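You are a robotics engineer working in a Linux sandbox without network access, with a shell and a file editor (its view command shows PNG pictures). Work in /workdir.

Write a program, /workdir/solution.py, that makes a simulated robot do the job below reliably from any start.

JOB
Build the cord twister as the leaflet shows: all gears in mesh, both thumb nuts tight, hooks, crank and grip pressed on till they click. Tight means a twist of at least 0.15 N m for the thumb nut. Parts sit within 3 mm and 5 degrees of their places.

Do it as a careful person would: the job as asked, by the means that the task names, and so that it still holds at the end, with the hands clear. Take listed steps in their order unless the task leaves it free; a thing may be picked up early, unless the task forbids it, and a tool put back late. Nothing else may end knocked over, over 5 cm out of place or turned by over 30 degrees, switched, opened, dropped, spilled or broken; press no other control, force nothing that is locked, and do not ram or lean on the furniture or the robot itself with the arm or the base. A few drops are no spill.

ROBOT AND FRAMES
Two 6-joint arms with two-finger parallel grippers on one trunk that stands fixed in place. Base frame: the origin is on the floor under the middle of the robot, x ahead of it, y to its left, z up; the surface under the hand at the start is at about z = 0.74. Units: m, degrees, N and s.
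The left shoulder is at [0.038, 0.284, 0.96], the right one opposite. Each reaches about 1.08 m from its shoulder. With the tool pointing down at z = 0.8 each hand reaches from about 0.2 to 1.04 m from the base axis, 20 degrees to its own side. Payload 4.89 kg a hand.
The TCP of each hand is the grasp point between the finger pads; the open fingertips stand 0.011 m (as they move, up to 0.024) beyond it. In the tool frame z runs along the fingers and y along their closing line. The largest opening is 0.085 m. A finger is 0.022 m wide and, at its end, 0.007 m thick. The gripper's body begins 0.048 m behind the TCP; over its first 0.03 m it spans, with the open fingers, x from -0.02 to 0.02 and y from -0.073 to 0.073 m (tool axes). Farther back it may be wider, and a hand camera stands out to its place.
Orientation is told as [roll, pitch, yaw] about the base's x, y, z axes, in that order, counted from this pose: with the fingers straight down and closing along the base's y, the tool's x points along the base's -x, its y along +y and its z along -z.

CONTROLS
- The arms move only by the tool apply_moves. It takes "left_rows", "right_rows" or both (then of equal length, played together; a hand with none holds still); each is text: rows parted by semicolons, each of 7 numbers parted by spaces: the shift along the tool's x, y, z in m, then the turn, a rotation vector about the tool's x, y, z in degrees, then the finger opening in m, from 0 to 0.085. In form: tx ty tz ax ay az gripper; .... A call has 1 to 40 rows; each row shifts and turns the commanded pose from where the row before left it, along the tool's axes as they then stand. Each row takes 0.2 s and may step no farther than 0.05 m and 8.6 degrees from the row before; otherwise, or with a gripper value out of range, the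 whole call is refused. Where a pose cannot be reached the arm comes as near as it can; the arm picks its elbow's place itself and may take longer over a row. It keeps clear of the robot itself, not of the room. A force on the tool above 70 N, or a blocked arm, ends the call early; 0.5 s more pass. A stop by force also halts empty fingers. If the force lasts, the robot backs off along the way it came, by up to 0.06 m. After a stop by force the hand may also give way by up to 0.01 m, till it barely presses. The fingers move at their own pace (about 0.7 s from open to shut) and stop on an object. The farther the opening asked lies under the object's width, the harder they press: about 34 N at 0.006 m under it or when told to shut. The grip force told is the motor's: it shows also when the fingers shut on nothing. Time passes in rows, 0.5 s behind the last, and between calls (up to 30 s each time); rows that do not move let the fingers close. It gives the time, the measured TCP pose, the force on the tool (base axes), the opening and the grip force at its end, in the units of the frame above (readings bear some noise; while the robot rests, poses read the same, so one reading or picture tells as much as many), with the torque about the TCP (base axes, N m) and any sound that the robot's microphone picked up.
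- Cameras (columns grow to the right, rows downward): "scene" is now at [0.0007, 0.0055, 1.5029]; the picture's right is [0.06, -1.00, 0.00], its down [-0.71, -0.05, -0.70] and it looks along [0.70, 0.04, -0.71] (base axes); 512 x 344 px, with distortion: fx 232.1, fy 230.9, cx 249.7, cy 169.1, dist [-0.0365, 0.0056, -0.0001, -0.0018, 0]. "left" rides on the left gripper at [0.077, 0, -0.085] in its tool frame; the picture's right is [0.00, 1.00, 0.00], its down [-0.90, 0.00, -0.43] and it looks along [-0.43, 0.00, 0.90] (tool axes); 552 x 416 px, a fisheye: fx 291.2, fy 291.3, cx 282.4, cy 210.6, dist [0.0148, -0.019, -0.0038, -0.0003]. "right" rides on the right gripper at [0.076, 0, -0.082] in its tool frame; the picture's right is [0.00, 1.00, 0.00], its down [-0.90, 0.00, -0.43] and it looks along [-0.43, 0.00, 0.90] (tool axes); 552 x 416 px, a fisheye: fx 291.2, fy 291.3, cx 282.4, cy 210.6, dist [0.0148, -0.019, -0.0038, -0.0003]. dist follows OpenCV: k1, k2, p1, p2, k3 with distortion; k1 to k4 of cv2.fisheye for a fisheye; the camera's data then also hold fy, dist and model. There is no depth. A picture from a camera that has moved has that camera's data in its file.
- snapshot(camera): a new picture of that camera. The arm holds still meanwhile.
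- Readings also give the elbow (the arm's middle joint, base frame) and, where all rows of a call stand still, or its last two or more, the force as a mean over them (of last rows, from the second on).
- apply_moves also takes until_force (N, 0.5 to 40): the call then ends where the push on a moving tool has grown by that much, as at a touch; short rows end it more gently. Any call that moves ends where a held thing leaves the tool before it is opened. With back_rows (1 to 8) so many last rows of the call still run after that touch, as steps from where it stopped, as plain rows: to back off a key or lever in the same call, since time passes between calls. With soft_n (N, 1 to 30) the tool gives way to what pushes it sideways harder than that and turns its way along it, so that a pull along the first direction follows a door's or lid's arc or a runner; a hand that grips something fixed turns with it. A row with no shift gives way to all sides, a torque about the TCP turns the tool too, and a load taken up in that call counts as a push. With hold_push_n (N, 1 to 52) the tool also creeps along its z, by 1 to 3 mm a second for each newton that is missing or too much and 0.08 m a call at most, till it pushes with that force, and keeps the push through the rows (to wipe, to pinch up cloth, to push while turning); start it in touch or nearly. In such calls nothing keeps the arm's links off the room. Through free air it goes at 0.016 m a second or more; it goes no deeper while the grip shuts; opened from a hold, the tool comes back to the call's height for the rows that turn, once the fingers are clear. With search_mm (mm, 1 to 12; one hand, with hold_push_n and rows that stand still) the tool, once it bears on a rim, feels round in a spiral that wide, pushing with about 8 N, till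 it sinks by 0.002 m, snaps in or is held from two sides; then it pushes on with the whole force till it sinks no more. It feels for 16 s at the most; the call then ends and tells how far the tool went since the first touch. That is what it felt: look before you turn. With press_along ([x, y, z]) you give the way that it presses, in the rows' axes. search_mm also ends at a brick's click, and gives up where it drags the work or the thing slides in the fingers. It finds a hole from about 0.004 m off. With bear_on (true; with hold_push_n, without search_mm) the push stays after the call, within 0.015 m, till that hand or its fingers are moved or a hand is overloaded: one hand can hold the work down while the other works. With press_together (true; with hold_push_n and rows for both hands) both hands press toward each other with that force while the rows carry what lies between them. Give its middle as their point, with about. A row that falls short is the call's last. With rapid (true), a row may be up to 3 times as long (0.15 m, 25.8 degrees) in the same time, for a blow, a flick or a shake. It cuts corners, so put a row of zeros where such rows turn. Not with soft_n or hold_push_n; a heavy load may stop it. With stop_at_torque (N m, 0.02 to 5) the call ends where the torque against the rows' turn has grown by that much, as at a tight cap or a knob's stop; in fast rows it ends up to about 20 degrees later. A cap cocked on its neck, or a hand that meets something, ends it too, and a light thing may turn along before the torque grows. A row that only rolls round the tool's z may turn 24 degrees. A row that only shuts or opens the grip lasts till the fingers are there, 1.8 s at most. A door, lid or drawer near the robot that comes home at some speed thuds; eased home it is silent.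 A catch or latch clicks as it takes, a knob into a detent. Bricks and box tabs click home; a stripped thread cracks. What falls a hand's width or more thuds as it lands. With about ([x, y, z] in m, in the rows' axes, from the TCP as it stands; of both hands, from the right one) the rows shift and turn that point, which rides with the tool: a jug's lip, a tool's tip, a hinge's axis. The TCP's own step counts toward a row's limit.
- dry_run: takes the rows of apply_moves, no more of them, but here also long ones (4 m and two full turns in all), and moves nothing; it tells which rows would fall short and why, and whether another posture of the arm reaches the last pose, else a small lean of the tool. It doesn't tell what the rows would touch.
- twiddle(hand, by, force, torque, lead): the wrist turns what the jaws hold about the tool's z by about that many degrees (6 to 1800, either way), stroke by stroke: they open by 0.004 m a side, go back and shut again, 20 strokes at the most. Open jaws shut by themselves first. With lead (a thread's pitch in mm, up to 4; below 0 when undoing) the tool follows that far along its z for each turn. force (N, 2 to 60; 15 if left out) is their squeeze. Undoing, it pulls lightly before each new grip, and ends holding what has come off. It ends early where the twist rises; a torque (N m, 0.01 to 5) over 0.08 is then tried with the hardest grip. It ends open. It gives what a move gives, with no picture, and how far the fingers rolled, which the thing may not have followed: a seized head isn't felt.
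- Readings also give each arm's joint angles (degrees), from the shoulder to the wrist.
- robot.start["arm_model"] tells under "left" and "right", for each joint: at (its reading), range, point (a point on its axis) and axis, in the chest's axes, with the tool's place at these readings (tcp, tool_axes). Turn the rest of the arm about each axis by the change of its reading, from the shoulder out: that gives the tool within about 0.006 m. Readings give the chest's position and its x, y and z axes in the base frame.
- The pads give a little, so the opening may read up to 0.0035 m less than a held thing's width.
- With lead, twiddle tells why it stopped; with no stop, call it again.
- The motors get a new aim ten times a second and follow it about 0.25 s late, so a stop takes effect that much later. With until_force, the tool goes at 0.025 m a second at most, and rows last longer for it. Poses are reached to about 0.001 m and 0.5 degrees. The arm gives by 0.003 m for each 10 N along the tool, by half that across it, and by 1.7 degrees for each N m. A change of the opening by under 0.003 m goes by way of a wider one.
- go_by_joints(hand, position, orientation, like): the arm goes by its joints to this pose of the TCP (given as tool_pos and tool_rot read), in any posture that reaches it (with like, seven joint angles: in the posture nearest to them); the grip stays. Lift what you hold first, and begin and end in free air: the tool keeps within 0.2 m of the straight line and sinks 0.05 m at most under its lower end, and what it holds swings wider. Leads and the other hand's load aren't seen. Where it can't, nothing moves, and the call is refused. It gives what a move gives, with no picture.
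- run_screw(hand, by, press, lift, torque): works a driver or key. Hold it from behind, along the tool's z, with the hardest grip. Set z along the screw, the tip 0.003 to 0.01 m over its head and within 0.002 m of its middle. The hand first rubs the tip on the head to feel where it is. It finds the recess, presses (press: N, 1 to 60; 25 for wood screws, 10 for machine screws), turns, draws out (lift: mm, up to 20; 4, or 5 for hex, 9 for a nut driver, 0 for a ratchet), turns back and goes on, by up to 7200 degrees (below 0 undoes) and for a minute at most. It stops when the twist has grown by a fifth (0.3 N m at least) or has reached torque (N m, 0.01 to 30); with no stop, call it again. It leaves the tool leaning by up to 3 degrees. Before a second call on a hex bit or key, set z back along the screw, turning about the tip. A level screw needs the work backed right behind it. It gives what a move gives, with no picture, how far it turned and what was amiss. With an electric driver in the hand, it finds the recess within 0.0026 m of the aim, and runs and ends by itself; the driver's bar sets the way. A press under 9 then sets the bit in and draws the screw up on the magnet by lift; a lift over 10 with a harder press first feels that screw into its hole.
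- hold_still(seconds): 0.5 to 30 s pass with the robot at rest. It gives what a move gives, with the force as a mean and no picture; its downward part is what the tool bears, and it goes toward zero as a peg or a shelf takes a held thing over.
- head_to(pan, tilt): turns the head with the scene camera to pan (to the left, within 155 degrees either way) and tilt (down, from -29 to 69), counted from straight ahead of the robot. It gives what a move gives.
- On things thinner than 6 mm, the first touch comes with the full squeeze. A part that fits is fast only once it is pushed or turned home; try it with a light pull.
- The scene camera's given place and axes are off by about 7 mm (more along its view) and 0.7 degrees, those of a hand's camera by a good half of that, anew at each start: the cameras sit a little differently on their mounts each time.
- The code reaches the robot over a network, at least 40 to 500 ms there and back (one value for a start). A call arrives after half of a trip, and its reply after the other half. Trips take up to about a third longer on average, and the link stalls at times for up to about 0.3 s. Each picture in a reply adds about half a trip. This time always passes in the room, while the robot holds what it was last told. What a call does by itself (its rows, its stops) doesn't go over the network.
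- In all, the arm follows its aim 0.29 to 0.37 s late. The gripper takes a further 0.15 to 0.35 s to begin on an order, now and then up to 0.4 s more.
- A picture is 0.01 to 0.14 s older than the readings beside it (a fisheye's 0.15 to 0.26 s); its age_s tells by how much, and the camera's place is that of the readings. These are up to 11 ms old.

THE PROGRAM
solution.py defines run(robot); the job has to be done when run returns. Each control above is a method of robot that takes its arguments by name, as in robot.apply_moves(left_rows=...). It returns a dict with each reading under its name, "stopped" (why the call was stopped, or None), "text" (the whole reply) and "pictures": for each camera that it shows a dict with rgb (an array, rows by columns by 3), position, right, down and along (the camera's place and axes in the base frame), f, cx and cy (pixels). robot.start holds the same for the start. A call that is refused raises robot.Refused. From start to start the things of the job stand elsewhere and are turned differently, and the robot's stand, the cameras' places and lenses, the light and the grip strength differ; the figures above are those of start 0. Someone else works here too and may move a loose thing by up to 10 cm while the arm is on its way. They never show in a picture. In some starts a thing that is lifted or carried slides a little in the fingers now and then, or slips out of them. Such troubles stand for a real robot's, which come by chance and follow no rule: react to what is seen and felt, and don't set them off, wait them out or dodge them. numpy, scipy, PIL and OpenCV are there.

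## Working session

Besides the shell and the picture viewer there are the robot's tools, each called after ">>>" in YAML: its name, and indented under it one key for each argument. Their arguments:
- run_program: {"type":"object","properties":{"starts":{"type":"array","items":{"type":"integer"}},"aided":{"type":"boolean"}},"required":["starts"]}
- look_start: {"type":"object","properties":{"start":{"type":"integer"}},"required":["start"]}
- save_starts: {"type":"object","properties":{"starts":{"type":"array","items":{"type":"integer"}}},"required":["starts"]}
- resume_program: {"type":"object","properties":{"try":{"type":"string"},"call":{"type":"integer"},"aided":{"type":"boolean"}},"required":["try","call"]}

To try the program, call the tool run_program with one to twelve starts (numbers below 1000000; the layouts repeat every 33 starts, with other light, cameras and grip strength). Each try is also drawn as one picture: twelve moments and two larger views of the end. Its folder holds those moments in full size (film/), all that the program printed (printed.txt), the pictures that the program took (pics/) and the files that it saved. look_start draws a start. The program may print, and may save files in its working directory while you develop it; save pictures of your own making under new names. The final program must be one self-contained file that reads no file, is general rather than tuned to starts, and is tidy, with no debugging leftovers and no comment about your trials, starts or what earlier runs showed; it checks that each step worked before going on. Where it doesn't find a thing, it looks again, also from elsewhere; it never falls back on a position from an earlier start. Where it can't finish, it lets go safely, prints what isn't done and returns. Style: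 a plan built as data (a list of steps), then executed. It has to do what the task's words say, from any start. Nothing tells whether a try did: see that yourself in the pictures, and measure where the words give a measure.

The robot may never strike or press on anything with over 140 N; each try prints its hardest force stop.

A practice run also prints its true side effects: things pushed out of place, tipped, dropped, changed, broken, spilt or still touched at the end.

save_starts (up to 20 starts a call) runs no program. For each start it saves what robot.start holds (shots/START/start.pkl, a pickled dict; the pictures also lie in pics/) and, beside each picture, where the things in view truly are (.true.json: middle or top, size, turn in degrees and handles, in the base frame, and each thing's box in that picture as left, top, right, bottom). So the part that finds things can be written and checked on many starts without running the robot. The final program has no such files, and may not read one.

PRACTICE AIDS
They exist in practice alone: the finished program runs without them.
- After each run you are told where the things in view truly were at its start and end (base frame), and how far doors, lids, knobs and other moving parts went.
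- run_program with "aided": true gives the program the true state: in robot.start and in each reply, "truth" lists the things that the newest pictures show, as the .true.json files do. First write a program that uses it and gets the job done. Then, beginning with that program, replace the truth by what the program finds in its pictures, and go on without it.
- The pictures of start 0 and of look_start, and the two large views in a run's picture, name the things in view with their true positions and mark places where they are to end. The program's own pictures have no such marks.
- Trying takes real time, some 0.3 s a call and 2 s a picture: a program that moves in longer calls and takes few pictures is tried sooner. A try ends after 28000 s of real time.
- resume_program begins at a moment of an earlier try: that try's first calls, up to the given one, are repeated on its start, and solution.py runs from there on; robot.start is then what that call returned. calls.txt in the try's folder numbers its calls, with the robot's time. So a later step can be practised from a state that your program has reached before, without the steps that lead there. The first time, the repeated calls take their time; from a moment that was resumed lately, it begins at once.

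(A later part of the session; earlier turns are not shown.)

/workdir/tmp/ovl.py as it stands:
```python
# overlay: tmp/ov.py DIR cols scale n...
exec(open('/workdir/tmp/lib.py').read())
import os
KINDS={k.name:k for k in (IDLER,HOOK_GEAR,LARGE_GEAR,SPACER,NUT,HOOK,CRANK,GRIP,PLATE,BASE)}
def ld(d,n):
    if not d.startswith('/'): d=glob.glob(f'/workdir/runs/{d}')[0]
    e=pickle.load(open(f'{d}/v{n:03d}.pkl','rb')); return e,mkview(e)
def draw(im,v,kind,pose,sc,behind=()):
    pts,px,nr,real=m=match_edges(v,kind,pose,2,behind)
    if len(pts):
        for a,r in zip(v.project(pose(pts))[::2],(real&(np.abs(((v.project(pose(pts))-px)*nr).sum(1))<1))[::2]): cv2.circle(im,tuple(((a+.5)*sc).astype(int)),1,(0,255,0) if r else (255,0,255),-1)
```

>>> run_program:
  starts: [33,34,35,36,37,38,39,40,41,42,43,44]

```text
start 33: the program ran to its end; ended at 1046 s after 373 calls; force stops 0; side effects: none; picture: runs/016_start33/film.png
truly, at the start (base frame, m): twister base middle [0.778, -0.05, 0.766], turned -90.0 degrees; idler gear middle [0.625, -0.071, 0.751], turned -89.0 degrees; large gear middle [0.764, 0.203, 0.755], turned -148.0 degrees; hook gear middle [0.679, 0.322, 0.755], turned -61.0 degrees; hook gear middle [0.651, 0.41, 0.755], turned 126.0 degrees; hook gear middle [0.642, 0.251, 0.755], turned 79.0 degrees; hook gear middle [0.76, 0.35, 0.755], turned -83.0 degrees; spacer middle [0.877, -0.082, 0.745], turned -123.0 degrees; spacer middle [0.824, -0.404, 0.745], turned 31.0 degrees; cross plate middle [0.912, 0.259, 0.76], turned -94.0 degrees; thumb nut middle [0.736, -0.347, 0.747], turned 175.0 degrees; thumb nut middle [0.796, -0.313, 0.747], turned -22.0 degrees; cord hook middle [0.745, 0.127, 0.759], turned 96.0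 degrees; cord hook middle [0.642, -0.216, 0.759], turned -179.0 degrees; cord hook middle [0.945, -0.052, 0.759], turned 150.0 degrees; cord hook middle [0.77, -0.243, 0.759], turned 151.0 degrees
truly, at the end (base frame, m): twister base middle [0.777, -0.049, 0.766], turned -90.0 degrees; idler gear middle [0.777, -0.074, 0.773], turned -92.0 degrees; large gear middle [0.777, 0.007, 0.777], turned -71.0 degrees; hook gear middle [0.777, -0.11, 0.777], turned -133.0 degrees; hook gear middle [0.741, -0.074, 0.777], turned -72.0 degrees; hook gear middle [0.777, -0.038, 0.777], turned 108.0 degrees; hook gear middle [0.813, -0.074, 0.777], turned -102.0 degrees; cross plate middle [0.778, -0.049, 0.775], turned -90.0 degrees; thumb nut middle [0.777, -0.156, 0.786], turned 159.0 degrees; thumb nut middle [0.777, 0.058, 0.786], turned -21.0 degrees; cord hook middle [0.813, -0.074, 0.804], turned 31.0 degrees; cord hook middle [0.777, -0.11, 0.804], turned -173.0 degrees; cord hook middle [0.741, -0.074, 0.804], turned 152.0 degrees; cord hook middle [0.777, -0.038, 0.804], turned 166.0 degrees; crank middle [0.777, -0.004, 0.795], turned -90.0 degrees; crank grip middle [0.777, -0.018, 0.81], turned 69.0 degrees
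The cord twister is built.

start 34: the program ran to its end; ended at 997 s after 384 calls; force stops 0; side effects: none; picture: runs/016_start34/film.png
truly, at the start (base frame, m): twister base middle [0.769, -0.046, 0.766], turned 5.0 degrees; idler gear middle [0.765, 0.189, 0.751], turned 47.0 degrees; large gear middle [0.738, 0.097, 0.755], turned -135.0 degrees; hook gear middle [0.669, 0.186, 0.755], turned -24.0 degrees; hook gear middle [0.657, 0.298, 0.755], turned -96.0 degrees; hook gear middle [0.775, 0.296, 0.755], turned -164.0 degrees; hook gear middle [0.67, 0.394, 0.755], turned -103.0 degrees; spacer middle [0.962, -0.243, 0.745], turned 38.0 degrees; cross plate middle [0.893, 0.226, 0.76], turned -97.0 degrees; thumb nut middle [0.631, -0.51, 0.747], turned 98.0 degrees; thumb nut middle [0.629, -0.37, 0.747], turned 81.0 degrees; cord hook middle [0.813, -0.371, 0.759], turned 27.0 degrees; cord hook middle [0.674, -0.411, 0.759], turned 46.0 degrees; cord hook middle [0.907, -0.334, 0.759], turned 122.0 degrees; cord hook middle [0.749, -0.457, 0.759], turned -174.0 degrees; crank middle [0.766, -0.237, 0.75], turned 7.0 degrees
truly, at the end (base frame, m): twister base middle [0.746, -0.042, 0.766], turned 7.0 degrees; idler gear middle [0.771, -0.039, 0.773], turned 23.0 degrees; large gear middle [0.69, -0.049, 0.777], turned 117.0 degrees; hook gear middle [0.735, -0.043, 0.777], turned -145.0 degrees; hook gear middle [0.766, -0.003, 0.777], turned 3.0 degrees; hook gear middle [0.807, -0.035, 0.777], turned -144.0 degrees; hook gear middle [0.775, -0.075, 0.777], turned -175.0 degrees; cross plate middle [0.746, -0.042, 0.775], turned 7.0 degrees; thumb nut middle [0.852, -0.029, 0.786], turned 112.0 degrees; thumb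 nut middle [0.64, -0.055, 0.786], turned 85.0 degrees; cord hook middle [0.807, -0.035, 0.804], turned 52.0 degrees; cord hook middle [0.766, -0.003, 0.804], turned 148.0 degrees; cord hook middle [0.735, -0.043, 0.804], turned 154.0 degrees; cord hook middle [0.775, -0.075, 0.804], turned -64.0 degrees; crank middle [0.701, -0.048, 0.795], turned 6.0 degrees; crank grip middle [0.715, -0.046, 0.81], turned 139.0 degrees
The cord twister is built.

start 35: the program ran to its end; ended at 1153 s after 394 calls; force stops 0; side effects: none; picture: runs/016_start35/film.png
truly, at the start (base frame, m): twister base middle [0.847, -0.089, 0.766], turned -154.0 degrees; idler gear middle [0.694, 0.087, 0.751], turned -104.0 degrees; large gear middle [0.701, 0.439, 0.755], turned 33.0 degrees; hook gear middle [0.646, -0.001, 0.755], turned -80.0 degrees; hook gear middle [0.668, 0.214, 0.755], turned -62.0 degrees; hook gear middle [0.788, 0.239, 0.755], turned 73.0 degrees; hook gear middle [0.752, 0.164, 0.755], turned 89.0 degrees; spacer middle [0.749, -0.292, 0.745], turned 76.0 degrees; spacer middle [0.911, -0.302, 0.745], turned -25.0 degrees; cross plate middle [0.912, 0.19, 0.76], turned -82.0 degrees; thumb nut middle [0.926, -0.438, 0.747], turned 140.0 degrees; thumb nut middle [0.695, -0.473, 0.747], turned 163.0 degrees; cord hook middle [0.86, -0.245, 0.759], turned -115.0 degrees; cord hook middle [0.728, -0.368, 0.759], turned -101.0 degrees; cord hook middle [0.674, -0.275, 0.759], turned 111.0 degrees; cord hook middle [0.969, -0.313, 0.759], turned 34.0 degrees
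truly, at the end (base frame, m): twister base middle [0.757, -0.079, 0.766], turned -154.0 degrees; idler gear middle [0.735, -0.09, 0.773], turned -119.0 degrees; large gear middle [0.807, -0.055, 0.777], turned 30.0 degrees; hook gear middle [0.767, -0.074, 0.777], turned -113.0 degrees; hook gear middle [0.703, -0.106, 0.777], turned 156.0 degrees; hook gear middle [0.719, -0.058, 0.777], turned -174.0 degrees; hook gear middle [0.751, -0.123, 0.777], turned 36.0 degrees; cross plate middle [0.758, -0.079, 0.775], turned -154.0 degrees; thumb nut middle [0.853, -0.032, 0.786], turned 142.0 degrees; thumb nut middle [0.661, -0.127, 0.786], turned 173.0 degrees; cord hook middle [0.767, -0.074, 0.804], turned -122.0 degrees; cord hook middle [0.751, -0.123, 0.804], turned -71.0 degrees; cord hook middle [0.703, -0.106, 0.804], turned 135.0 degrees; cord hook middle [0.719, -0.058, 0.804], turned 45.0 degrees; crank middle [0.798, -0.06, 0.795], turned -153.0 degrees; crank grip middle [0.785, -0.066, 0.81], turned 89.0 degrees
The cord twister is built.

start 36: the program ran to its end; ended at 1332 s after 522 calls; force stops 0; side effects: none; picture: runs/016_start36/film.png
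truly, at the start (base frame, m): twister base middle [0.831, -0.107, 0.766], turned -7.0 degrees; idler gear middle [0.64, 0.126, 0.751], turned -79.0 degrees; large gear middle [0.63, -0.088, 0.755], turned -97.0 degrees; hook gear middle [0.686, 0.356, 0.755], turned -63.0 degrees; hook gear middle [0.685, 0.263, 0.755], turned 82.0 degrees; hook gear middle [0.731, 0.025, 0.755], turned -24.0 degrees; hook gear middle [0.76, 0.183, 0.755], turned -167.0 degrees; spacer middle [0.933, -0.445, 0.745], turned -77.0 degrees; spacer middle [0.922, -0.401, 0.745], turned 66.0 degrees; cross plate middle [0.932, 0.138, 0.76], turned -91.0 degrees; thumb nut middle [0.627, -0.599, 0.747], turned 27.0 degrees; thumb nut middle [0.844, -0.403, 0.747], turned 41.0 degrees; cord hook middle [0.713, -0.362, 0.759], turned 75.0 degrees; cord hook middle [0.816, -0.525, 0.759], turned -93.0 degrees; cord hook middle [0.921, -0.29, 0.759], turned -50.0 degrees; cord hook middle [0.664, -0.352, 0.759], turned -160.0 degrees
truly, at the end (base frame, m): twister base middle [0.787, -0.107, 0.766], turned -7.0 degrees; idler gear middle [0.812, -0.11, 0.773], turned -78.0 degrees; large gear middle [0.732, -0.101, 0.777], turned 68.0 degrees; hook gear middle [0.808, -0.146, 0.777], turned 170.0 degrees; hook gear middle [0.816, -0.074, 0.777], turned 139.0 degrees; hook gear middle [0.776, -0.106, 0.777], turned 109.0 degrees; hook gear middle [0.848, -0.114, 0.777], turned 140.0 degrees; cross plate middle [0.787, -0.107, 0.775], turned -7.0 degrees; thumb nut middle [0.893, -0.12, 0.786], turned 45.0 degrees; thumb nut middle [0.681, -0.095, 0.786], turned 7.0 degrees; cord hook middle [0.848, -0.114, 0.804], turned 93.0 degrees; cord hook middle [0.808, -0.146, 0.804], turned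 -7.0 degrees; cord hook middle [0.776, -0.106, 0.804], turned -36.0 degrees; cord hook middle [0.816, -0.074, 0.804], turned -79.0 degrees; crank middle [0.742, -0.104, 0.795], turned -18.0 degrees; crank grip middle [0.756, -0.109, 0.81], turned -121.0 degrees
idler gear: the large gear is not where it was
cross plate: the fingers did not get down to the cross plate
The cord twister is built.

start 37: the program ran to its end; ended at 1053 s after 425 calls; force stops 0; side effects: none; picture: runs/016_start37/film.png
truly, at the start (base frame, m): twister base middle [0.833, -0.176, 0.766], turned -7.0 degrees; idler gear middle [0.72, 0.14, 0.751], turned 137.0 degrees; large gear middle [0.907, 0.048, 0.755], turned -4.0 degrees; hook gear middle [0.586, 0.224, 0.755], turned -36.0 degrees; hook gear middle [0.691, 0.294, 0.755], turned 36.0 degrees; hook gear middle [1.017, 0.101, 0.755], turned -94.0 degrees; hook gear middle [0.686, 0.032, 0.755], turned 103.0 degrees; spacer middle [0.673, -0.471, 0.745], turned -130.0 degrees; spacer middle [0.683, -0.03, 0.745], turned -117.0 degrees; cross plate middle [0.848, 0.221, 0.76], turned -95.0 degrees; thumb nut middle [0.634, -0.158, 0.747], turned -78.0 degrees; thumb nut middle [0.749, -0.346, 0.747], turned 121.0 degrees; cord hook middle [0.865, -0.36, 0.759], turned 176.0 degrees; cord hook middle [0.93, -0.345, 0.759], turned 34.0 degrees; cord hook middle [0.69, -0.32, 0.759], turned 55.0 degrees; cord hook middle [0.719, -0.471, 0.759], turned -4.0 degrees
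truly, at the end (base frame, m): twister base middle [0.811, -0.177, 0.766], turned -7.0 degrees; idler gear middle [0.836, -0.179, 0.773], turned 143.0 degrees; large gear middle [0.756, -0.17, 0.777], turned 92.0 degrees; hook gear middle [0.832, -0.215, 0.777], turned 160.0 degrees; hook gear middle [0.801, -0.175, 0.777], turned -141.0 degrees; cross plate middle [0.811, -0.177, 0.775], turned -7.0 degrees; thumb nut middle [0.705, -0.164, 0.786], turned -101.0 degrees; cord hook middle [0.841, -0.144, 0.804], turned -98.0 degrees; cord hook middle [0.872, -0.184, 0.804], turned 44.0 degrees; cord hook middle [0.801, -0.175, 0.804], turned 75.0 degrees; cord hook middle [0.832, -0.215, 0.804], turned 88.0 degrees; crank middle [0.767, -0.172, 0.795], turned -8.0 degrees; crank grip middle [0.781, -0.174, 0.81], turned -142.0 degrees
The cord twister is built.

start 38: the program ran to its end; ended at 1107 s after 433 calls; force stops 0; side effects: none; picture: runs/016_start38/film.png
truly, at the start (base frame, m): twister base middle [0.827, -0.17, 0.766], turned 162.0 degrees; idler gear middle [0.592, 0.273, 0.751], turned -159.0 degrees; large gear middle [0.698, 0.015, 0.755], turned -89.0 degrees; hook gear middle [0.742, 0.325, 0.755], turned -13.0 degrees; hook gear middle [0.703, 0.138, 0.755], turned -100.0 degrees; hook gear middle [0.626, -0.093, 0.755], turned 137.0 degrees; hook gear middle [0.801, 0.107, 0.755], turned -13.0 degrees; spacer middle [0.615, -0.249, 0.745], turned 147.0 degrees; spacer middle [0.844, -0.329, 0.745], turned -128.0 degrees; cross plate middle [0.932, 0.15, 0.76], turned -89.0 degrees; thumb nut middle [0.773, -0.332, 0.747], turned 95.0 degrees; thumb nut middle [0.855, -0.632, 0.747], turned 5.0 degrees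; cord hook middle [0.813, -0.414, 0.759], turned -112.0 degrees; cord hook middle [0.749, -0.62, 0.759], turned 1.0 degrees; cord hook middle [0.721, -0.445, 0.759], turned 1.0 degrees; cord hook middle [0.665, -0.584, 0.759], turned 168.0 degrees
truly, at the end (base frame, m): twister base middle [0.824, -0.169, 0.766], turned 162.0 degrees; idler gear middle [0.801, -0.162, 0.773], turned 167.0 degrees; large gear middle [0.878, -0.186, 0.777], turned -133.0 degrees; hook gear middle [0.766, -0.151, 0.777], turned 22.0 degrees; hook gear middle [0.835, -0.173, 0.777], turned 142.0 degrees; hook gear middle [0.789, -0.196, 0.777], turned -158.0 degrees; cross plate middle [0.825, -0.17, 0.775], turned 162.0 degrees; thumb nut middle [0.722, -0.137, 0.786], turned 13.0 degrees; cord hook middle [0.835, -0.173, 0.804], turned -84.0 degrees; cord hook middle [0.812, -0.127, 0.804], turned 22.0 degrees; cord hook middle [0.766, -0.151, 0.804], turned 25.0 degrees; cord hook middle [0.789, -0.196, 0.804], turned -179.0 degrees; crank middle [0.867, -0.183, 0.795], turned 162.0 degrees; crank grip middle [0.854, -0.178, 0.81], turned -39.0 degrees
crank: the crank has tipped in the fingers
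The cord twister is built.

start 39: the program ran to its end; ended at 1196 s after 472 calls; force stops 0; side effects: none; picture: runs/016_start39/film.png
truly, at the start (base frame, m): twister base middle [0.876, -0.116, 0.766], turned -80.0 degrees; idler gear middle [0.729, -0.143, 0.751], turned 65.0 degrees; large gear middle [0.843, 0.271, 0.755], turned 39.0 degrees; hook gear middle [0.862, 0.096, 0.755], turned -121.0 degrees; hook gear middle [0.888, 0.356, 0.755], turned -178.0 degrees; hook gear middle [0.699, 0.011, 0.755], turned 43.0 degrees; hook gear middle [0.713, 0.098, 0.755], turned -107.0 degrees; spacer middle [0.698, -0.204, 0.745], turned 94.0 degrees; spacer middle [0.669, -0.433, 0.745], turned 7.0 degrees; cross plate middle [0.987, 0.199, 0.76], turned -89.0 degrees; thumb nut middle [0.86, -0.429, 0.747], turned -97.0 degrees; thumb nut middle [0.915, -0.308, 0.747], turned 101.0 degrees; cord hook middle [1.001, 0.033, 0.759], turned 28.0 degrees; cord hook middle [0.948, -0.447, 0.759], turned 147.0 degrees; cord hook middle [0.785, -0.414, 0.759], turned -129.0 degrees; cord hook middle [0.681, -0.244, 0.759], turned 17.0 degrees
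truly, at the end (base frame, m): twister base middle [0.867, -0.123, 0.766], turned -79.0 degrees; idler gear middle [0.871, -0.148, 0.773], turned 64.0 degrees; large gear middle [0.857, -0.068, 0.777], turned 58.0 degrees; hook gear middle [0.907, -0.141, 0.777], turned -147.0 degrees; hook gear middle [0.836, -0.154, 0.777], turned -28.0 degrees; hook gear middle [0.865, -0.112, 0.777], turned 92.0 degrees; hook gear middle [0.878, -0.183, 0.777], turned 152.0 degrees; cross plate middle [0.867, -0.123, 0.775], turned -80.0 degrees; thumb nut middle [0.886, -0.228, 0.786], turned -111.0 degrees; thumb nut middle [0.847, -0.018, 0.786], turned 76.0 degrees; cord hook middle [0.836, -0.154, 0.804], turned 0.0 degrees; cord hook middle [0.907, -0.141, 0.804], turned 167.0 degrees; cord hook middle [0.878, -0.183, 0.804], turned -112.0 degrees; cord hook middle [0.865, -0.112, 0.804], turned 25.0 degrees; crank middle [0.859, -0.078, 0.795], turned -78.0 degrees; crank grip middle [0.862, -0.092, 0.81], turned -12.0 degrees
hook gear: the hook gear is not where it was
The cord twister is built.

start 40: the program ran to its end; ended at 1192 s after 419 calls; force stops 0; side effects: none; picture: runs/016_start40/film.png
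truly, at the start (base frame, m): twister base middle [0.713, -0.038, 0.766], turned -101.0 degrees; idler gear middle [0.611, 0.162, 0.751], turned -93.0 degrees; large gear middle [0.767, 0.169, 0.755], turned -63.0 degrees; hook gear middle [0.708, 0.384, 0.755], turned 28.0 degrees; hook gear middle [0.641, 0.307, 0.755], turned -63.0 degrees; hook gear middle [0.742, 0.292, 0.755], turned 5.0 degrees; hook gear middle [0.89, 0.439, 0.755], turned 96.0 degrees; spacer middle [0.694, -0.22, 0.745], turned -168.0 degrees; spacer middle [0.921, -0.177, 0.745], turned 5.0 degrees; cross plate middle [0.92, 0.158, 0.76], turned -83.0 degrees; thumb nut middle [0.836, -0.454, 0.747], turned -111.0 degrees; thumb nut middle [0.935, -0.224, 0.747], turned -149.0 degrees; cord hook middle [0.909, -0.298, 0.759], turned -154.0 degrees; cord hook middle [0.887, -0.351, 0.759], turned -53.0 degrees; cord hook middle [0.746, -0.462, 0.759], turned 117.0 degrees; cord hook middle [0.788, -0.281, 0.759], turned 118.0 degrees
truly, at the end (base frame, m): twister base middle [0.711, -0.037, 0.766], turned -101.0 degrees; idler gear middle [0.706, -0.061, 0.773], turned -112.0 degrees; large gear middle [0.722, 0.018, 0.777], turned 10.0 degrees; hook gear middle [0.741, -0.069, 0.777], turned 14.0 degrees; hook gear middle [0.699, -0.096, 0.777], turned -136.0 degrees; hook gear middle [0.713, -0.026, 0.777], turned 45.0 degrees; hook gear middle [0.67, -0.054, 0.777], turned -107.0 degrees; cross plate middle [0.711, -0.037, 0.775], turned -101.0 degrees; thumb nut middle [0.69, -0.142, 0.786], turned -128.0 degrees; thumb nut middle [0.732, 0.068, 0.786], turned -155.0 degrees; cord hook middle [0.699, -0.096, 0.804], turned -158.0 degrees; cord hook middle [0.741, -0.069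, 0.804], turned -52.0 degrees; cord hook middle [0.67, -0.054, 0.804], turned 122.0 degrees; cord hook middle [0.713, -0.026, 0.804], turned 139.0 degrees; crank middle [0.719, 0.007, 0.795], turned -102.0 degrees; crank grip middle [0.717, -0.007, 0.81], turned -134.0 degrees
hook gear: the hook gear is not where it was
The cord twister is built.

start 41: the program ran to its end; ended at 1335 s after 484 calls; force stops 0; side effects: none; picture: runs/016_start41/film.png
truly, at the start (base frame, m): twister base middle [0.844, -0.059, 0.766], turned -96.0 degrees; idler gear middle [0.612, -0.098, 0.751], turned 142.0 degrees; large gear middle [0.624, 0.109, 0.755], turned 168.0 degrees; hook gear middle [0.708, 0.137, 0.755], turned 146.0 degrees; hook gear middle [0.795, 0.295, 0.755], turned 151.0 degrees; hook gear middle [0.661, 0.257, 0.755], turned -36.0 degrees; hook gear middle [0.697, 0.395, 0.755], turned 145.0 degrees; spacer middle [0.747, -0.351, 0.745], turned 44.0 degrees; spacer middle [0.708, -0.115, 0.745], turned 153.0 degrees; cross plate middle [0.919, 0.255, 0.76], turned -89.0 degrees; thumb nut middle [0.714, -0.042, 0.747], turned -176.0 degrees; thumb nut middle [0.73, -0.558, 0.747], turned 126.0 degrees; cord hook middle [0.681, -0.368, 0.759], turned -18.0 degrees; cord hook middle [0.939, -0.362, 0.759], turned 110.0 degrees; cord hook middle [0.832, -0.404, 0.759], turned -5.0 degrees; cord hook middle [0.997, -0.188, 0.759], turned -56.0 degrees
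truly, at the end (base frame, m): twister base middle [0.843, -0.059, 0.766], turned -96.0 degrees; idler gear middle [0.84, -0.084, 0.773], turned 138.0 degrees; large gear middle [0.85, -0.003, 0.777], turned -100.0 degrees; hook gear middle [0.845, -0.048, 0.777], turned 165.0 degrees; hook gear middle [0.876, -0.087, 0.777], turned 104.0 degrees; hook gear middle [0.837, -0.119, 0.777], turned -136.0 degrees; hook gear middle [0.805, -0.079, 0.777], turned -47.0 degrees; cross plate middle [0.843, -0.059, 0.775], turned -96.0 degrees; thumb nut middle [0.855, 0.048, 0.786], turned 164.0 degrees; thumb nut middle [0.831, -0.165, 0.786], turned 129.0 degrees; cord hook middle [0.876, -0.087, 0.804], turned -7.0 degrees; cord hook middle [0.845, -0.048, 0.804], turned 132.0 degrees; cord hook middle [0.837, -0.119, 0.804], turned 16.0 degrees; cord hook middle [0.805, -0.079, 0.804], turned -67.0 degrees; crank middle [0.848, -0.014, 0.795], turned -97.0 degrees; crank grip middle [0.847, -0.028, 0.81], turned 76.0 degrees
hook gear: the hook gear is not where it was
cross plate: the cross plate slipped from the fingers
The cord twister is built.

start 42: the program ran to its end; ended at 1384 s after 514 calls; force stops 0; side effects: none; picture: runs/016_start42/film.png
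truly, at the start (base frame, m): twister base middle [0.835, -0.155, 0.766], turned -88.0 degrees; idler gear middle [0.689, 0.068, 0.751], turned -162.0 degrees; large gear middle [0.699, -0.181, 0.755], turned -27.0 degrees; hook gear middle [0.701, -0.046, 0.755], turned -147.0 degrees; hook gear middle [0.761, 0.1, 0.755], turned 68.0 degrees; hook gear middle [0.691, 0.286, 0.755], turned 116.0 degrees; hook gear middle [0.833, 0.264, 0.755], turned 103.0 degrees; spacer middle [0.78, -0.52, 0.745], turned -159.0 degrees; spacer middle [0.843, -0.364, 0.745], turned -84.0 degrees; cross plate middle [0.966, 0.162, 0.76], turned -105.0 degrees; thumb nut middle [0.707, -0.361, 0.747], turned 116.0 degrees; thumb nut middle [0.668, -0.264, 0.747], turned 89.0 degrees; cord hook middle [0.945, -0.478, 0.759], turned -3.0 degrees; cord hook middle [0.949, -0.395, 0.759], turned 127.0 degrees; cord hook middle [1.027, -0.281, 0.759], turned -8.0 degrees; cord hook middle [0.794, -0.337, 0.759], turned -31.0 degrees
truly, at the end (base frame, m): twister base middle [0.834, -0.154, 0.766], turned -88.0 degrees; idler gear middle [0.835, -0.179, 0.773], turned 176.0 degrees; large gear middle [0.832, -0.098, 0.777], turned 47.0 degrees; hook gear middle [0.834, -0.143, 0.777], turned -97.0 degrees; hook gear middle [0.836, -0.215, 0.777], turned -37.0 degrees; hook gear middle [0.799, -0.18, 0.777], turned -128.0 degrees; hook gear middle [0.871, -0.178, 0.777], turned 82.0 degrees; cross plate middle [0.834, -0.154, 0.775], turned -88.0 degrees; thumb nut middle [0.837, -0.261, 0.786], turned 96.0 degrees; thumb nut middle [0.831, -0.047, 0.786], turned 84.0 degrees; cord hook middle [0.871, -0.178, 0.804], turned -178.0 degrees; cord hook middle [0.836, -0.215, 0.804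], turned 139.0 degrees; cord hook middle [0.799, -0.18, 0.804], turned -10.0 degrees; cord hook middle [0.834, -0.143, 0.804], turned 44.0 degrees; crank middle [0.832, -0.109, 0.795], turned -89.0 degrees; crank grip middle [0.833, -0.123, 0.81], turned -141.0 degrees
cross plate: the cross plate slipped from the fingers
cord hook: the cord hook slipped from the fingers
The cord twister is built.

start 43: the program ran to its end; ended at 1400 s after 495 calls; force stops 0; side effects: none; picture: runs/016_start43/film.png
truly, at the start (base frame, m): twister base middle [0.827, -0.089, 0.766], turned -85.0 degrees; idler gear middle [0.692, 0.214, 0.751], turned 41.0 degrees; large gear middle [0.97, 0.04, 0.755], turned -61.0 degrees; hook gear middle [0.693, 0.285, 0.755], turned -88.0 degrees; hook gear middle [0.715, 0.138, 0.755], turned 32.0 degrees; hook gear middle [0.819, 0.134, 0.755], turned -75.0 degrees; hook gear middle [0.795, 0.313, 0.755], turned -84.0 degrees; spacer middle [0.945, -0.248, 0.745], turned -133.0 degrees; spacer middle [1.013, -0.109, 0.745], turned 76.0 degrees; cross plate middle [0.933, 0.282, 0.76], turned -100.0 degrees; thumb nut middle [0.698, -0.222, 0.747], turned 154.0 degrees; thumb nut middle [0.875, -0.447, 0.747], turned 98.0 degrees; cord hook middle [0.741, -0.283, 0.759], turned 67.0 degrees; cord hook middle [0.949, -0.174, 0.759], turned -147.0 degrees; cord hook middle [0.852, -0.284, 0.759], turned -94.0 degrees; cord hook middle [0.648, -0.287, 0.759], turned 105.0 degrees
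truly, at the end (base frame, m): twister base middle [0.826, -0.088, 0.766], turned -85.0 degrees; idler gear middle [0.828, -0.113, 0.773], turned 18.0 degrees; large gear middle [0.821, -0.032, 0.777], turned 43.0 degrees; hook gear middle [0.792, -0.116, 0.777], turned 7.0 degrees; hook gear middle [0.825, -0.077, 0.777], turned 68.0 degrees; hook gear middle [0.831, -0.149, 0.777], turned -173.0 degrees; hook gear middle [0.864, -0.11, 0.777], turned -113.0 degrees; cross plate middle [0.825, -0.088, 0.775], turned -85.0 degrees; thumb nut middle [0.817, 0.018, 0.786], turned 143.0 degrees; thumb nut middle [0.835, -0.195, 0.786], turned 94.0 degrees; cord hook middle [0.825, -0.077, 0.804], turned 81.0 degrees; cord hook middle [0.792, -0.116, 0.804], turned -152.0 degrees; cord hook middle [0.831, -0.149, 0.804], turned -79.0 degrees; cord hook middle [0.864, -0.11, 0.804], turned 117.0 degrees; crank middle [0.822, -0.043, 0.795], turned -85.0 degrees; crank grip middle [0.823, -0.057, 0.81], turned 96.0 degrees
cord hook: the cord hook is not where it was
The cord twister is built.

start 44: the program ran to its end; ended at 1194 s after 409 calls; force stops 0; side effects: none; picture: runs/016_start44/film.png
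truly, at the start (base frame, m): twister base middle [0.778, -0.189, 0.766], turned -81.0 degrees; idler gear middle [0.594, -0.316, 0.751], turned -105.0 degrees; large gear middle [0.921, -0.221, 0.755], turned 165.0 degrees; hook gear middle [0.796, 0.062, 0.755], turned 97.0 degrees; hook gear middle [0.638, 0.231, 0.755], turned -102.0 degrees; hook gear middle [0.645, -0.09, 0.755], turned -12.0 degrees; hook gear middle [0.705, 0.257, 0.755], turned 15.0 degrees; spacer middle [0.726, -0.434, 0.745], turned 25.0 degrees; spacer middle [0.644, -0.165, 0.745], turned -85.0 degrees; cross plate middle [0.948, 0.099, 0.76], turned -93.0 degrees; thumb nut middle [0.883, -0.492, 0.747], turned 137.0 degrees; thumb nut middle [0.823, -0.388, 0.747], turned 115.0 degrees; cord hook middle [0.73, -0.67, 0.759], turned -146.0 degrees; cord hook middle [0.922, -0.338, 0.759], turned -67.0 degrees; cord hook middle [0.658, -0.396, 0.759], turned -134.0 degrees; cord hook middle [0.77, -0.43, 0.759], turned -118.0 degrees
truly, at the end (base frame, m): twister base middle [0.776, -0.189, 0.766], turned -81.0 degrees; idler gear middle [0.78, -0.213, 0.773], turned -96.0 degrees; large gear middle [0.768, -0.133, 0.777], turned -111.0 degrees; hook gear middle [0.786, -0.249, 0.777], turned 9.0 degrees; hook gear middle [0.816, -0.207, 0.777], turned -141.0 degrees; hook gear middle [0.775, -0.178, 0.777], turned 39.0 degrees; hook gear middle [0.745, -0.219, 0.777], turned -171.0 degrees; spacer middle [0.76, -0.083, 0.767], turned -20.0 degrees; cross plate middle [0.777, -0.188, 0.775], turned -81.0 degrees; thumb nut middle [0.794, -0.294, 0.786], turned 121.0 degrees; thumb nut middle [0.759, -0.083, 0.786], turned 49.0 degrees; cord hook middle [0.745, -0.219, 0.804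], turned -109.0 degrees; cord hook middle [0.775, -0.178, 0.804], turned -55.0 degrees; cord hook middle [0.816, -0.207, 0.804], turned -118.0 degrees; cord hook middle [0.786, -0.249, 0.804], turned -103.0 degrees; crank middle [0.769, -0.144, 0.795], turned -80.0 degrees
hook gear: the hook gear slipped from the fingers
The cord twister is built.
```

```bash
cd /workdir/runs; grep -E "TROUBLE|REFUSED|short|Traceback" 016_start*/log.txt; sed -n '/STEP 15/,$p' 016_start36/log.txt
```

```text
016_start36/log.txt:  51  102 TROUBLE the large gear is not where it was
016_start36/log.txt: 307  630 TROUBLE the fingers did not get down to the cross plate
016_start38/log.txt: 379  996 TROUBLE the crank has tipped in the fingers
016_start39/log.txt: 125  228 TROUBLE the hook gear is not where it was
016_start40/log.txt:  86  176 TROUBLE the hook gear is not where it was
016_start41/log.txt:  83  167 TROUBLE the hook gear is not where it was
016_start41/log.txt: 256  561 TROUBLE the cross plate slipped from the fingers
016_start42/log.txt: 220  451 TROUBLE the cross plate slipped from the fingers
016_start42/log.txt: 371 1079 TROUBLE the cord hook slipped from the fingers
016_start43/log.txt: 339 1047 TROUBLE the cord hook is not where it was
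016_start44/log.txt: 122  264 TROUBLE the hook gear slipped from the fingers
 486 1268 STEP 15 crank
 486 1268  take right crank [ 801.6 -611.9  740. ] twist 29 lean 0 merit 9.8
 489 1273     sight crank [0.4 0.7 0. ] q 0.85
 491 1279     held [ 0.1  0.  25.8] 20.9 43.4
 494 1286     inhand crank [-0.8  0.1  0. ] yaw -1.7 tilt 0.1 q 0.43
 494 1286     inhand crank [-0.7  0.1  2.5] yaw -3.9 tilt 4.1 q 0.51
 494 1286     see_base base [0.5 0.3 0. ] yaw 0.1 tilt 0.0 q 1.00
 497 1289     inhand crank [-0.5  0.1  0. ] yaw -1.9 tilt 0.1 q 0.46
 497 1289     inhand crank [-0.8  0.1  1.1] yaw -5.9 tilt 3.8 q 0.54
 497 1289     see_base base [0.3 0.4 0. ] yaw -0.0 tilt 0.0 q 1.00
 499 1294    > ['heard: snap'] [-1.4 -0.4  6.2] 20.9
 499 1294  lower True [-0.  -0.4 -0. ] twist -22
 501 1297  let go [ 731.8 -100.3  784.5] lean 0 twist -22
 503 1299     see_base base [-0.3 -0.4  0. ] yaw -0.0 tilt 0.0 q 1.00
 503 1299     see_on_pin crank [-0.1  0.3 -0.3] yaw -0.7 tilt 0.0 q 0.88
 503 1299  seated True
 503 1299 STEP 16 crank grip
 503 1299  take right crank grip [ 832.6 -456.1  740. ] twist 0 lean 0 merit 10.0
 506 1304     sight crank grip [0.1 0.5 0. ] q 1.00
 508 1310     held [-0.6  0.  32.4] 16.4 42.7
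 511 1314     inhand crank grip [0.3 0.1 0. ] yaw -0.0 tilt 0.3 q 0.86
 511 1314     see_base base [ 0.1 -0.1  0. ] yaw -0.0 tilt 0.0 q 1.00
 511 1314     see_on_pin crank [0. 0. 0.] yaw 0.0 tilt 0.0 q 0.00
 514 1317     inhand crank grip [ 0.7  0.1 -0. ] yaw 0.0 tilt 0.2 q 0.66
 514 1317     inhand crank grip [-0.   0.1  0.2] yaw 0.0 tilt 0.4 q 0.67
 514 1317     see_base base [ 0.  -0.1  0. ] yaw -0.0 tilt 0.0 q 1.00
 514 1317     see_on_pin crank [0. 0. 0.] yaw 0.0 tilt 0.0 q 0.00
 516 1322    > ['heard: snap'] [-2.   0.6  4.9] 16.4
 516 1322  lower True [ 0.1 -0.1  0.3] twist -10
 518 1325  let go [ 755.5 -108.4  796.8] lean 0 twist -10
 520 1327     see_base base [-0.3  0.2  0. ] yaw 0.1 tilt 0.0 q 1.00
 520 1327     see_on_pin crank grip [ 0.1 -0.  -1.1] yaw 0.0 tilt 0.0 q 0.92
 520 1327  seated True
 522 1332 END
```

View /workdir/runs/016_start36/film.png

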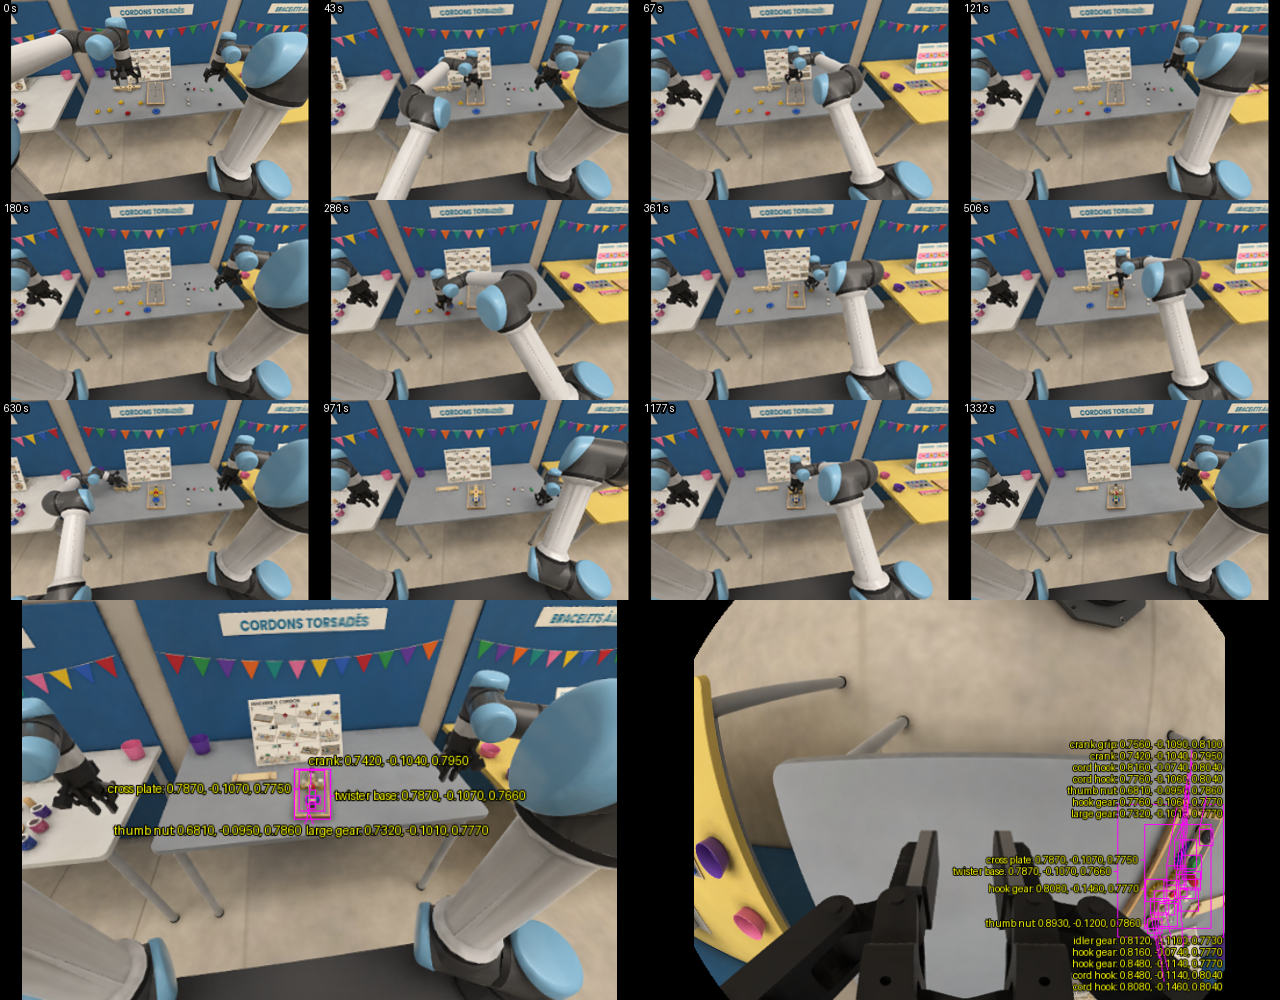

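```bash
cd /workdir/tmp; cat ov.py; cat lib.py; python3 ov.py 016_start36 2 1.2 489 494 497 503; grep -n -B12 -A6 "tipped" ../runs/016_start38/log.txt
```

```text
exec(open('/workdir/tmp/ovl.py').read())
if 1:
    cols=int(sys.argv[2]); sc=float(sys.argv[3]); ims=[]
    for n in sys.argv[4:]:
        d=sys.argv[1]
        if ':' in n: s,n=n.split(':'); d=f'{d}_start{s}'
        e,v=ld(d,int(n)); im=cv2.resize(e['pic']['rgb'],None,fx=sc,fy=sc,interpolation=cv2.INTER_CUBIC)
        if not os.environ.get('RAW'):
            if e.get('base'): draw(im,v,BASE,Pose(*e['base']),sc)
            if e.get('load'): draw(im,v,KINDS[e['load'][0]],v.tool@Pose(*e['load'][1]),sc)
        if os.environ.get('CROP'): a,b,c,dd=(int(int(x)*sc) for x in os.environ['CROP'].split(',')); im=im[b:dd,a:c]
        im=np.ascontiguousarray(im[::-1,::-1]); cv2.putText(im,f"{d[-7:]} {n} {e['tag']}",(5,20),0,0.6,(0,255,0),2); ims.append(im)
    sheet(ims,'/workdir/tmp/m.png',cols)
import glob,pickle,sys
src=''.join(open(f).read() for f in sorted(glob.glob('/workdir/parts/*.py')))
exec(compile(src,'parts','exec'))
sys.path.insert(0,'/workdir/tmp')
def load8(s):
    d=pickle.load(open(f'/workdir/runs/008_start{s}/log.pkl','rb')); return d['log'],d['truth']
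def stated(e):
    c=e['pic']; return Pose(*e['tool']).inverse()@Pose(c['position'],Rotation.from_matrix(np.array([c['right'],c['down'],c['along']],float).T).as_matrix())
def mkview(e,mount=None,grey=None):
    return View(e['pic'],e.get('grey',np.full(3,130.)) if grey is None else grey,Pose(*e['tool']),mount or (Pose(*e['mount']) if 'mount' in e else stated(e)),e['width'])
def sheet(ims,out,cols=3,scale=1.0):
    ims=[cv2.resize(i,None,fx=scale,fy=scale,interpolation=cv2.INTER_CUBIC) if scale!=1 else i for i in ims]
    h=max(i.shape[0] for i in ims); w=max(i.shape[1] for i in ims)
    rows=(len(ims)+cols-1)//cols; o=np.zeros((rows*h,cols*w,3),np.uint8)
    for k,i in enumerate(ims):
        if i.ndim==2: i=np.dstack([i]*3)
        o[k//cols*h:k//cols*h+i.shape[0],k%cols*w:k%cols*w+i.shape[1]]=i
    cv2.imwrite(out,o[...,::-1])
244- 369  980     inhand crank [-0.1  0.2  0. ] yaw 1.5 tilt 0.3 q 0.30
245- 369  980     inhand crank [-0.3  0.   3.5] yaw 0.2 tilt 20.2 q 0.66
246- 369  980     see_base base [-0.3  0.   0. ] yaw 0.0 tilt 0.0 q 1.00
247- 371  984     press 10
248- 372  988    > ['the right tool went since the first touch: [0.0004, 0.0002, -0.0072]', 'stopped in row 5 (right hand): it sank and bears again, or is held from two sides; the commanded pose is now t'] [ 0.  -0.6  1.9] 20.8
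249- 372  988  lower False [ 0.3 -0.1  4.8] twist 156
250- 376  992     inhand crank [ 0.3 -0.   0. ] yaw 0.1 tilt 0.2 q 0.60
251- 376  992     inhand crank [-0.4 -0.1  0.5] yaw 0.2 tilt 2.5 q 0.72
252- 376  992     see_base base [0.3 0.  0. ] yaw -0.0 tilt 0.0 q 1.00
253- 379  996     inhand crank [0.3 0.1 0. ] yaw -0.6 tilt 0.2 q 0.58
254- 379  996     inhand crank [-0.2  0.   0.8] yaw 0.1 tilt 11.0 q 0.84
255- 379  996     see_base base [-0.3  0.1  0. ] yaw 0.0 tilt 0.0 q 1.00
256: 379  996 TROUBLE the crank has tipped in the fingers
257- 385 1014  let go [ 829.9 -300.5  741.9] lean 11 twist -93
258- 386 1016 STEP 15 crank
259- 386 1016  take right crank [ 829.9 -300.5  740. ] twist -89 lean 0 merit 9.5
260- 389 1020     sight crank [-0.2 -0.5  0. ] q 0.88
261- 391 1026     held [-0.3  0.  25.8] 20.9 32.4
262- 394 1036     inhand crank [-0.8  0.1  0. ] yaw -0.6 tilt 0.2 q 0.84
```

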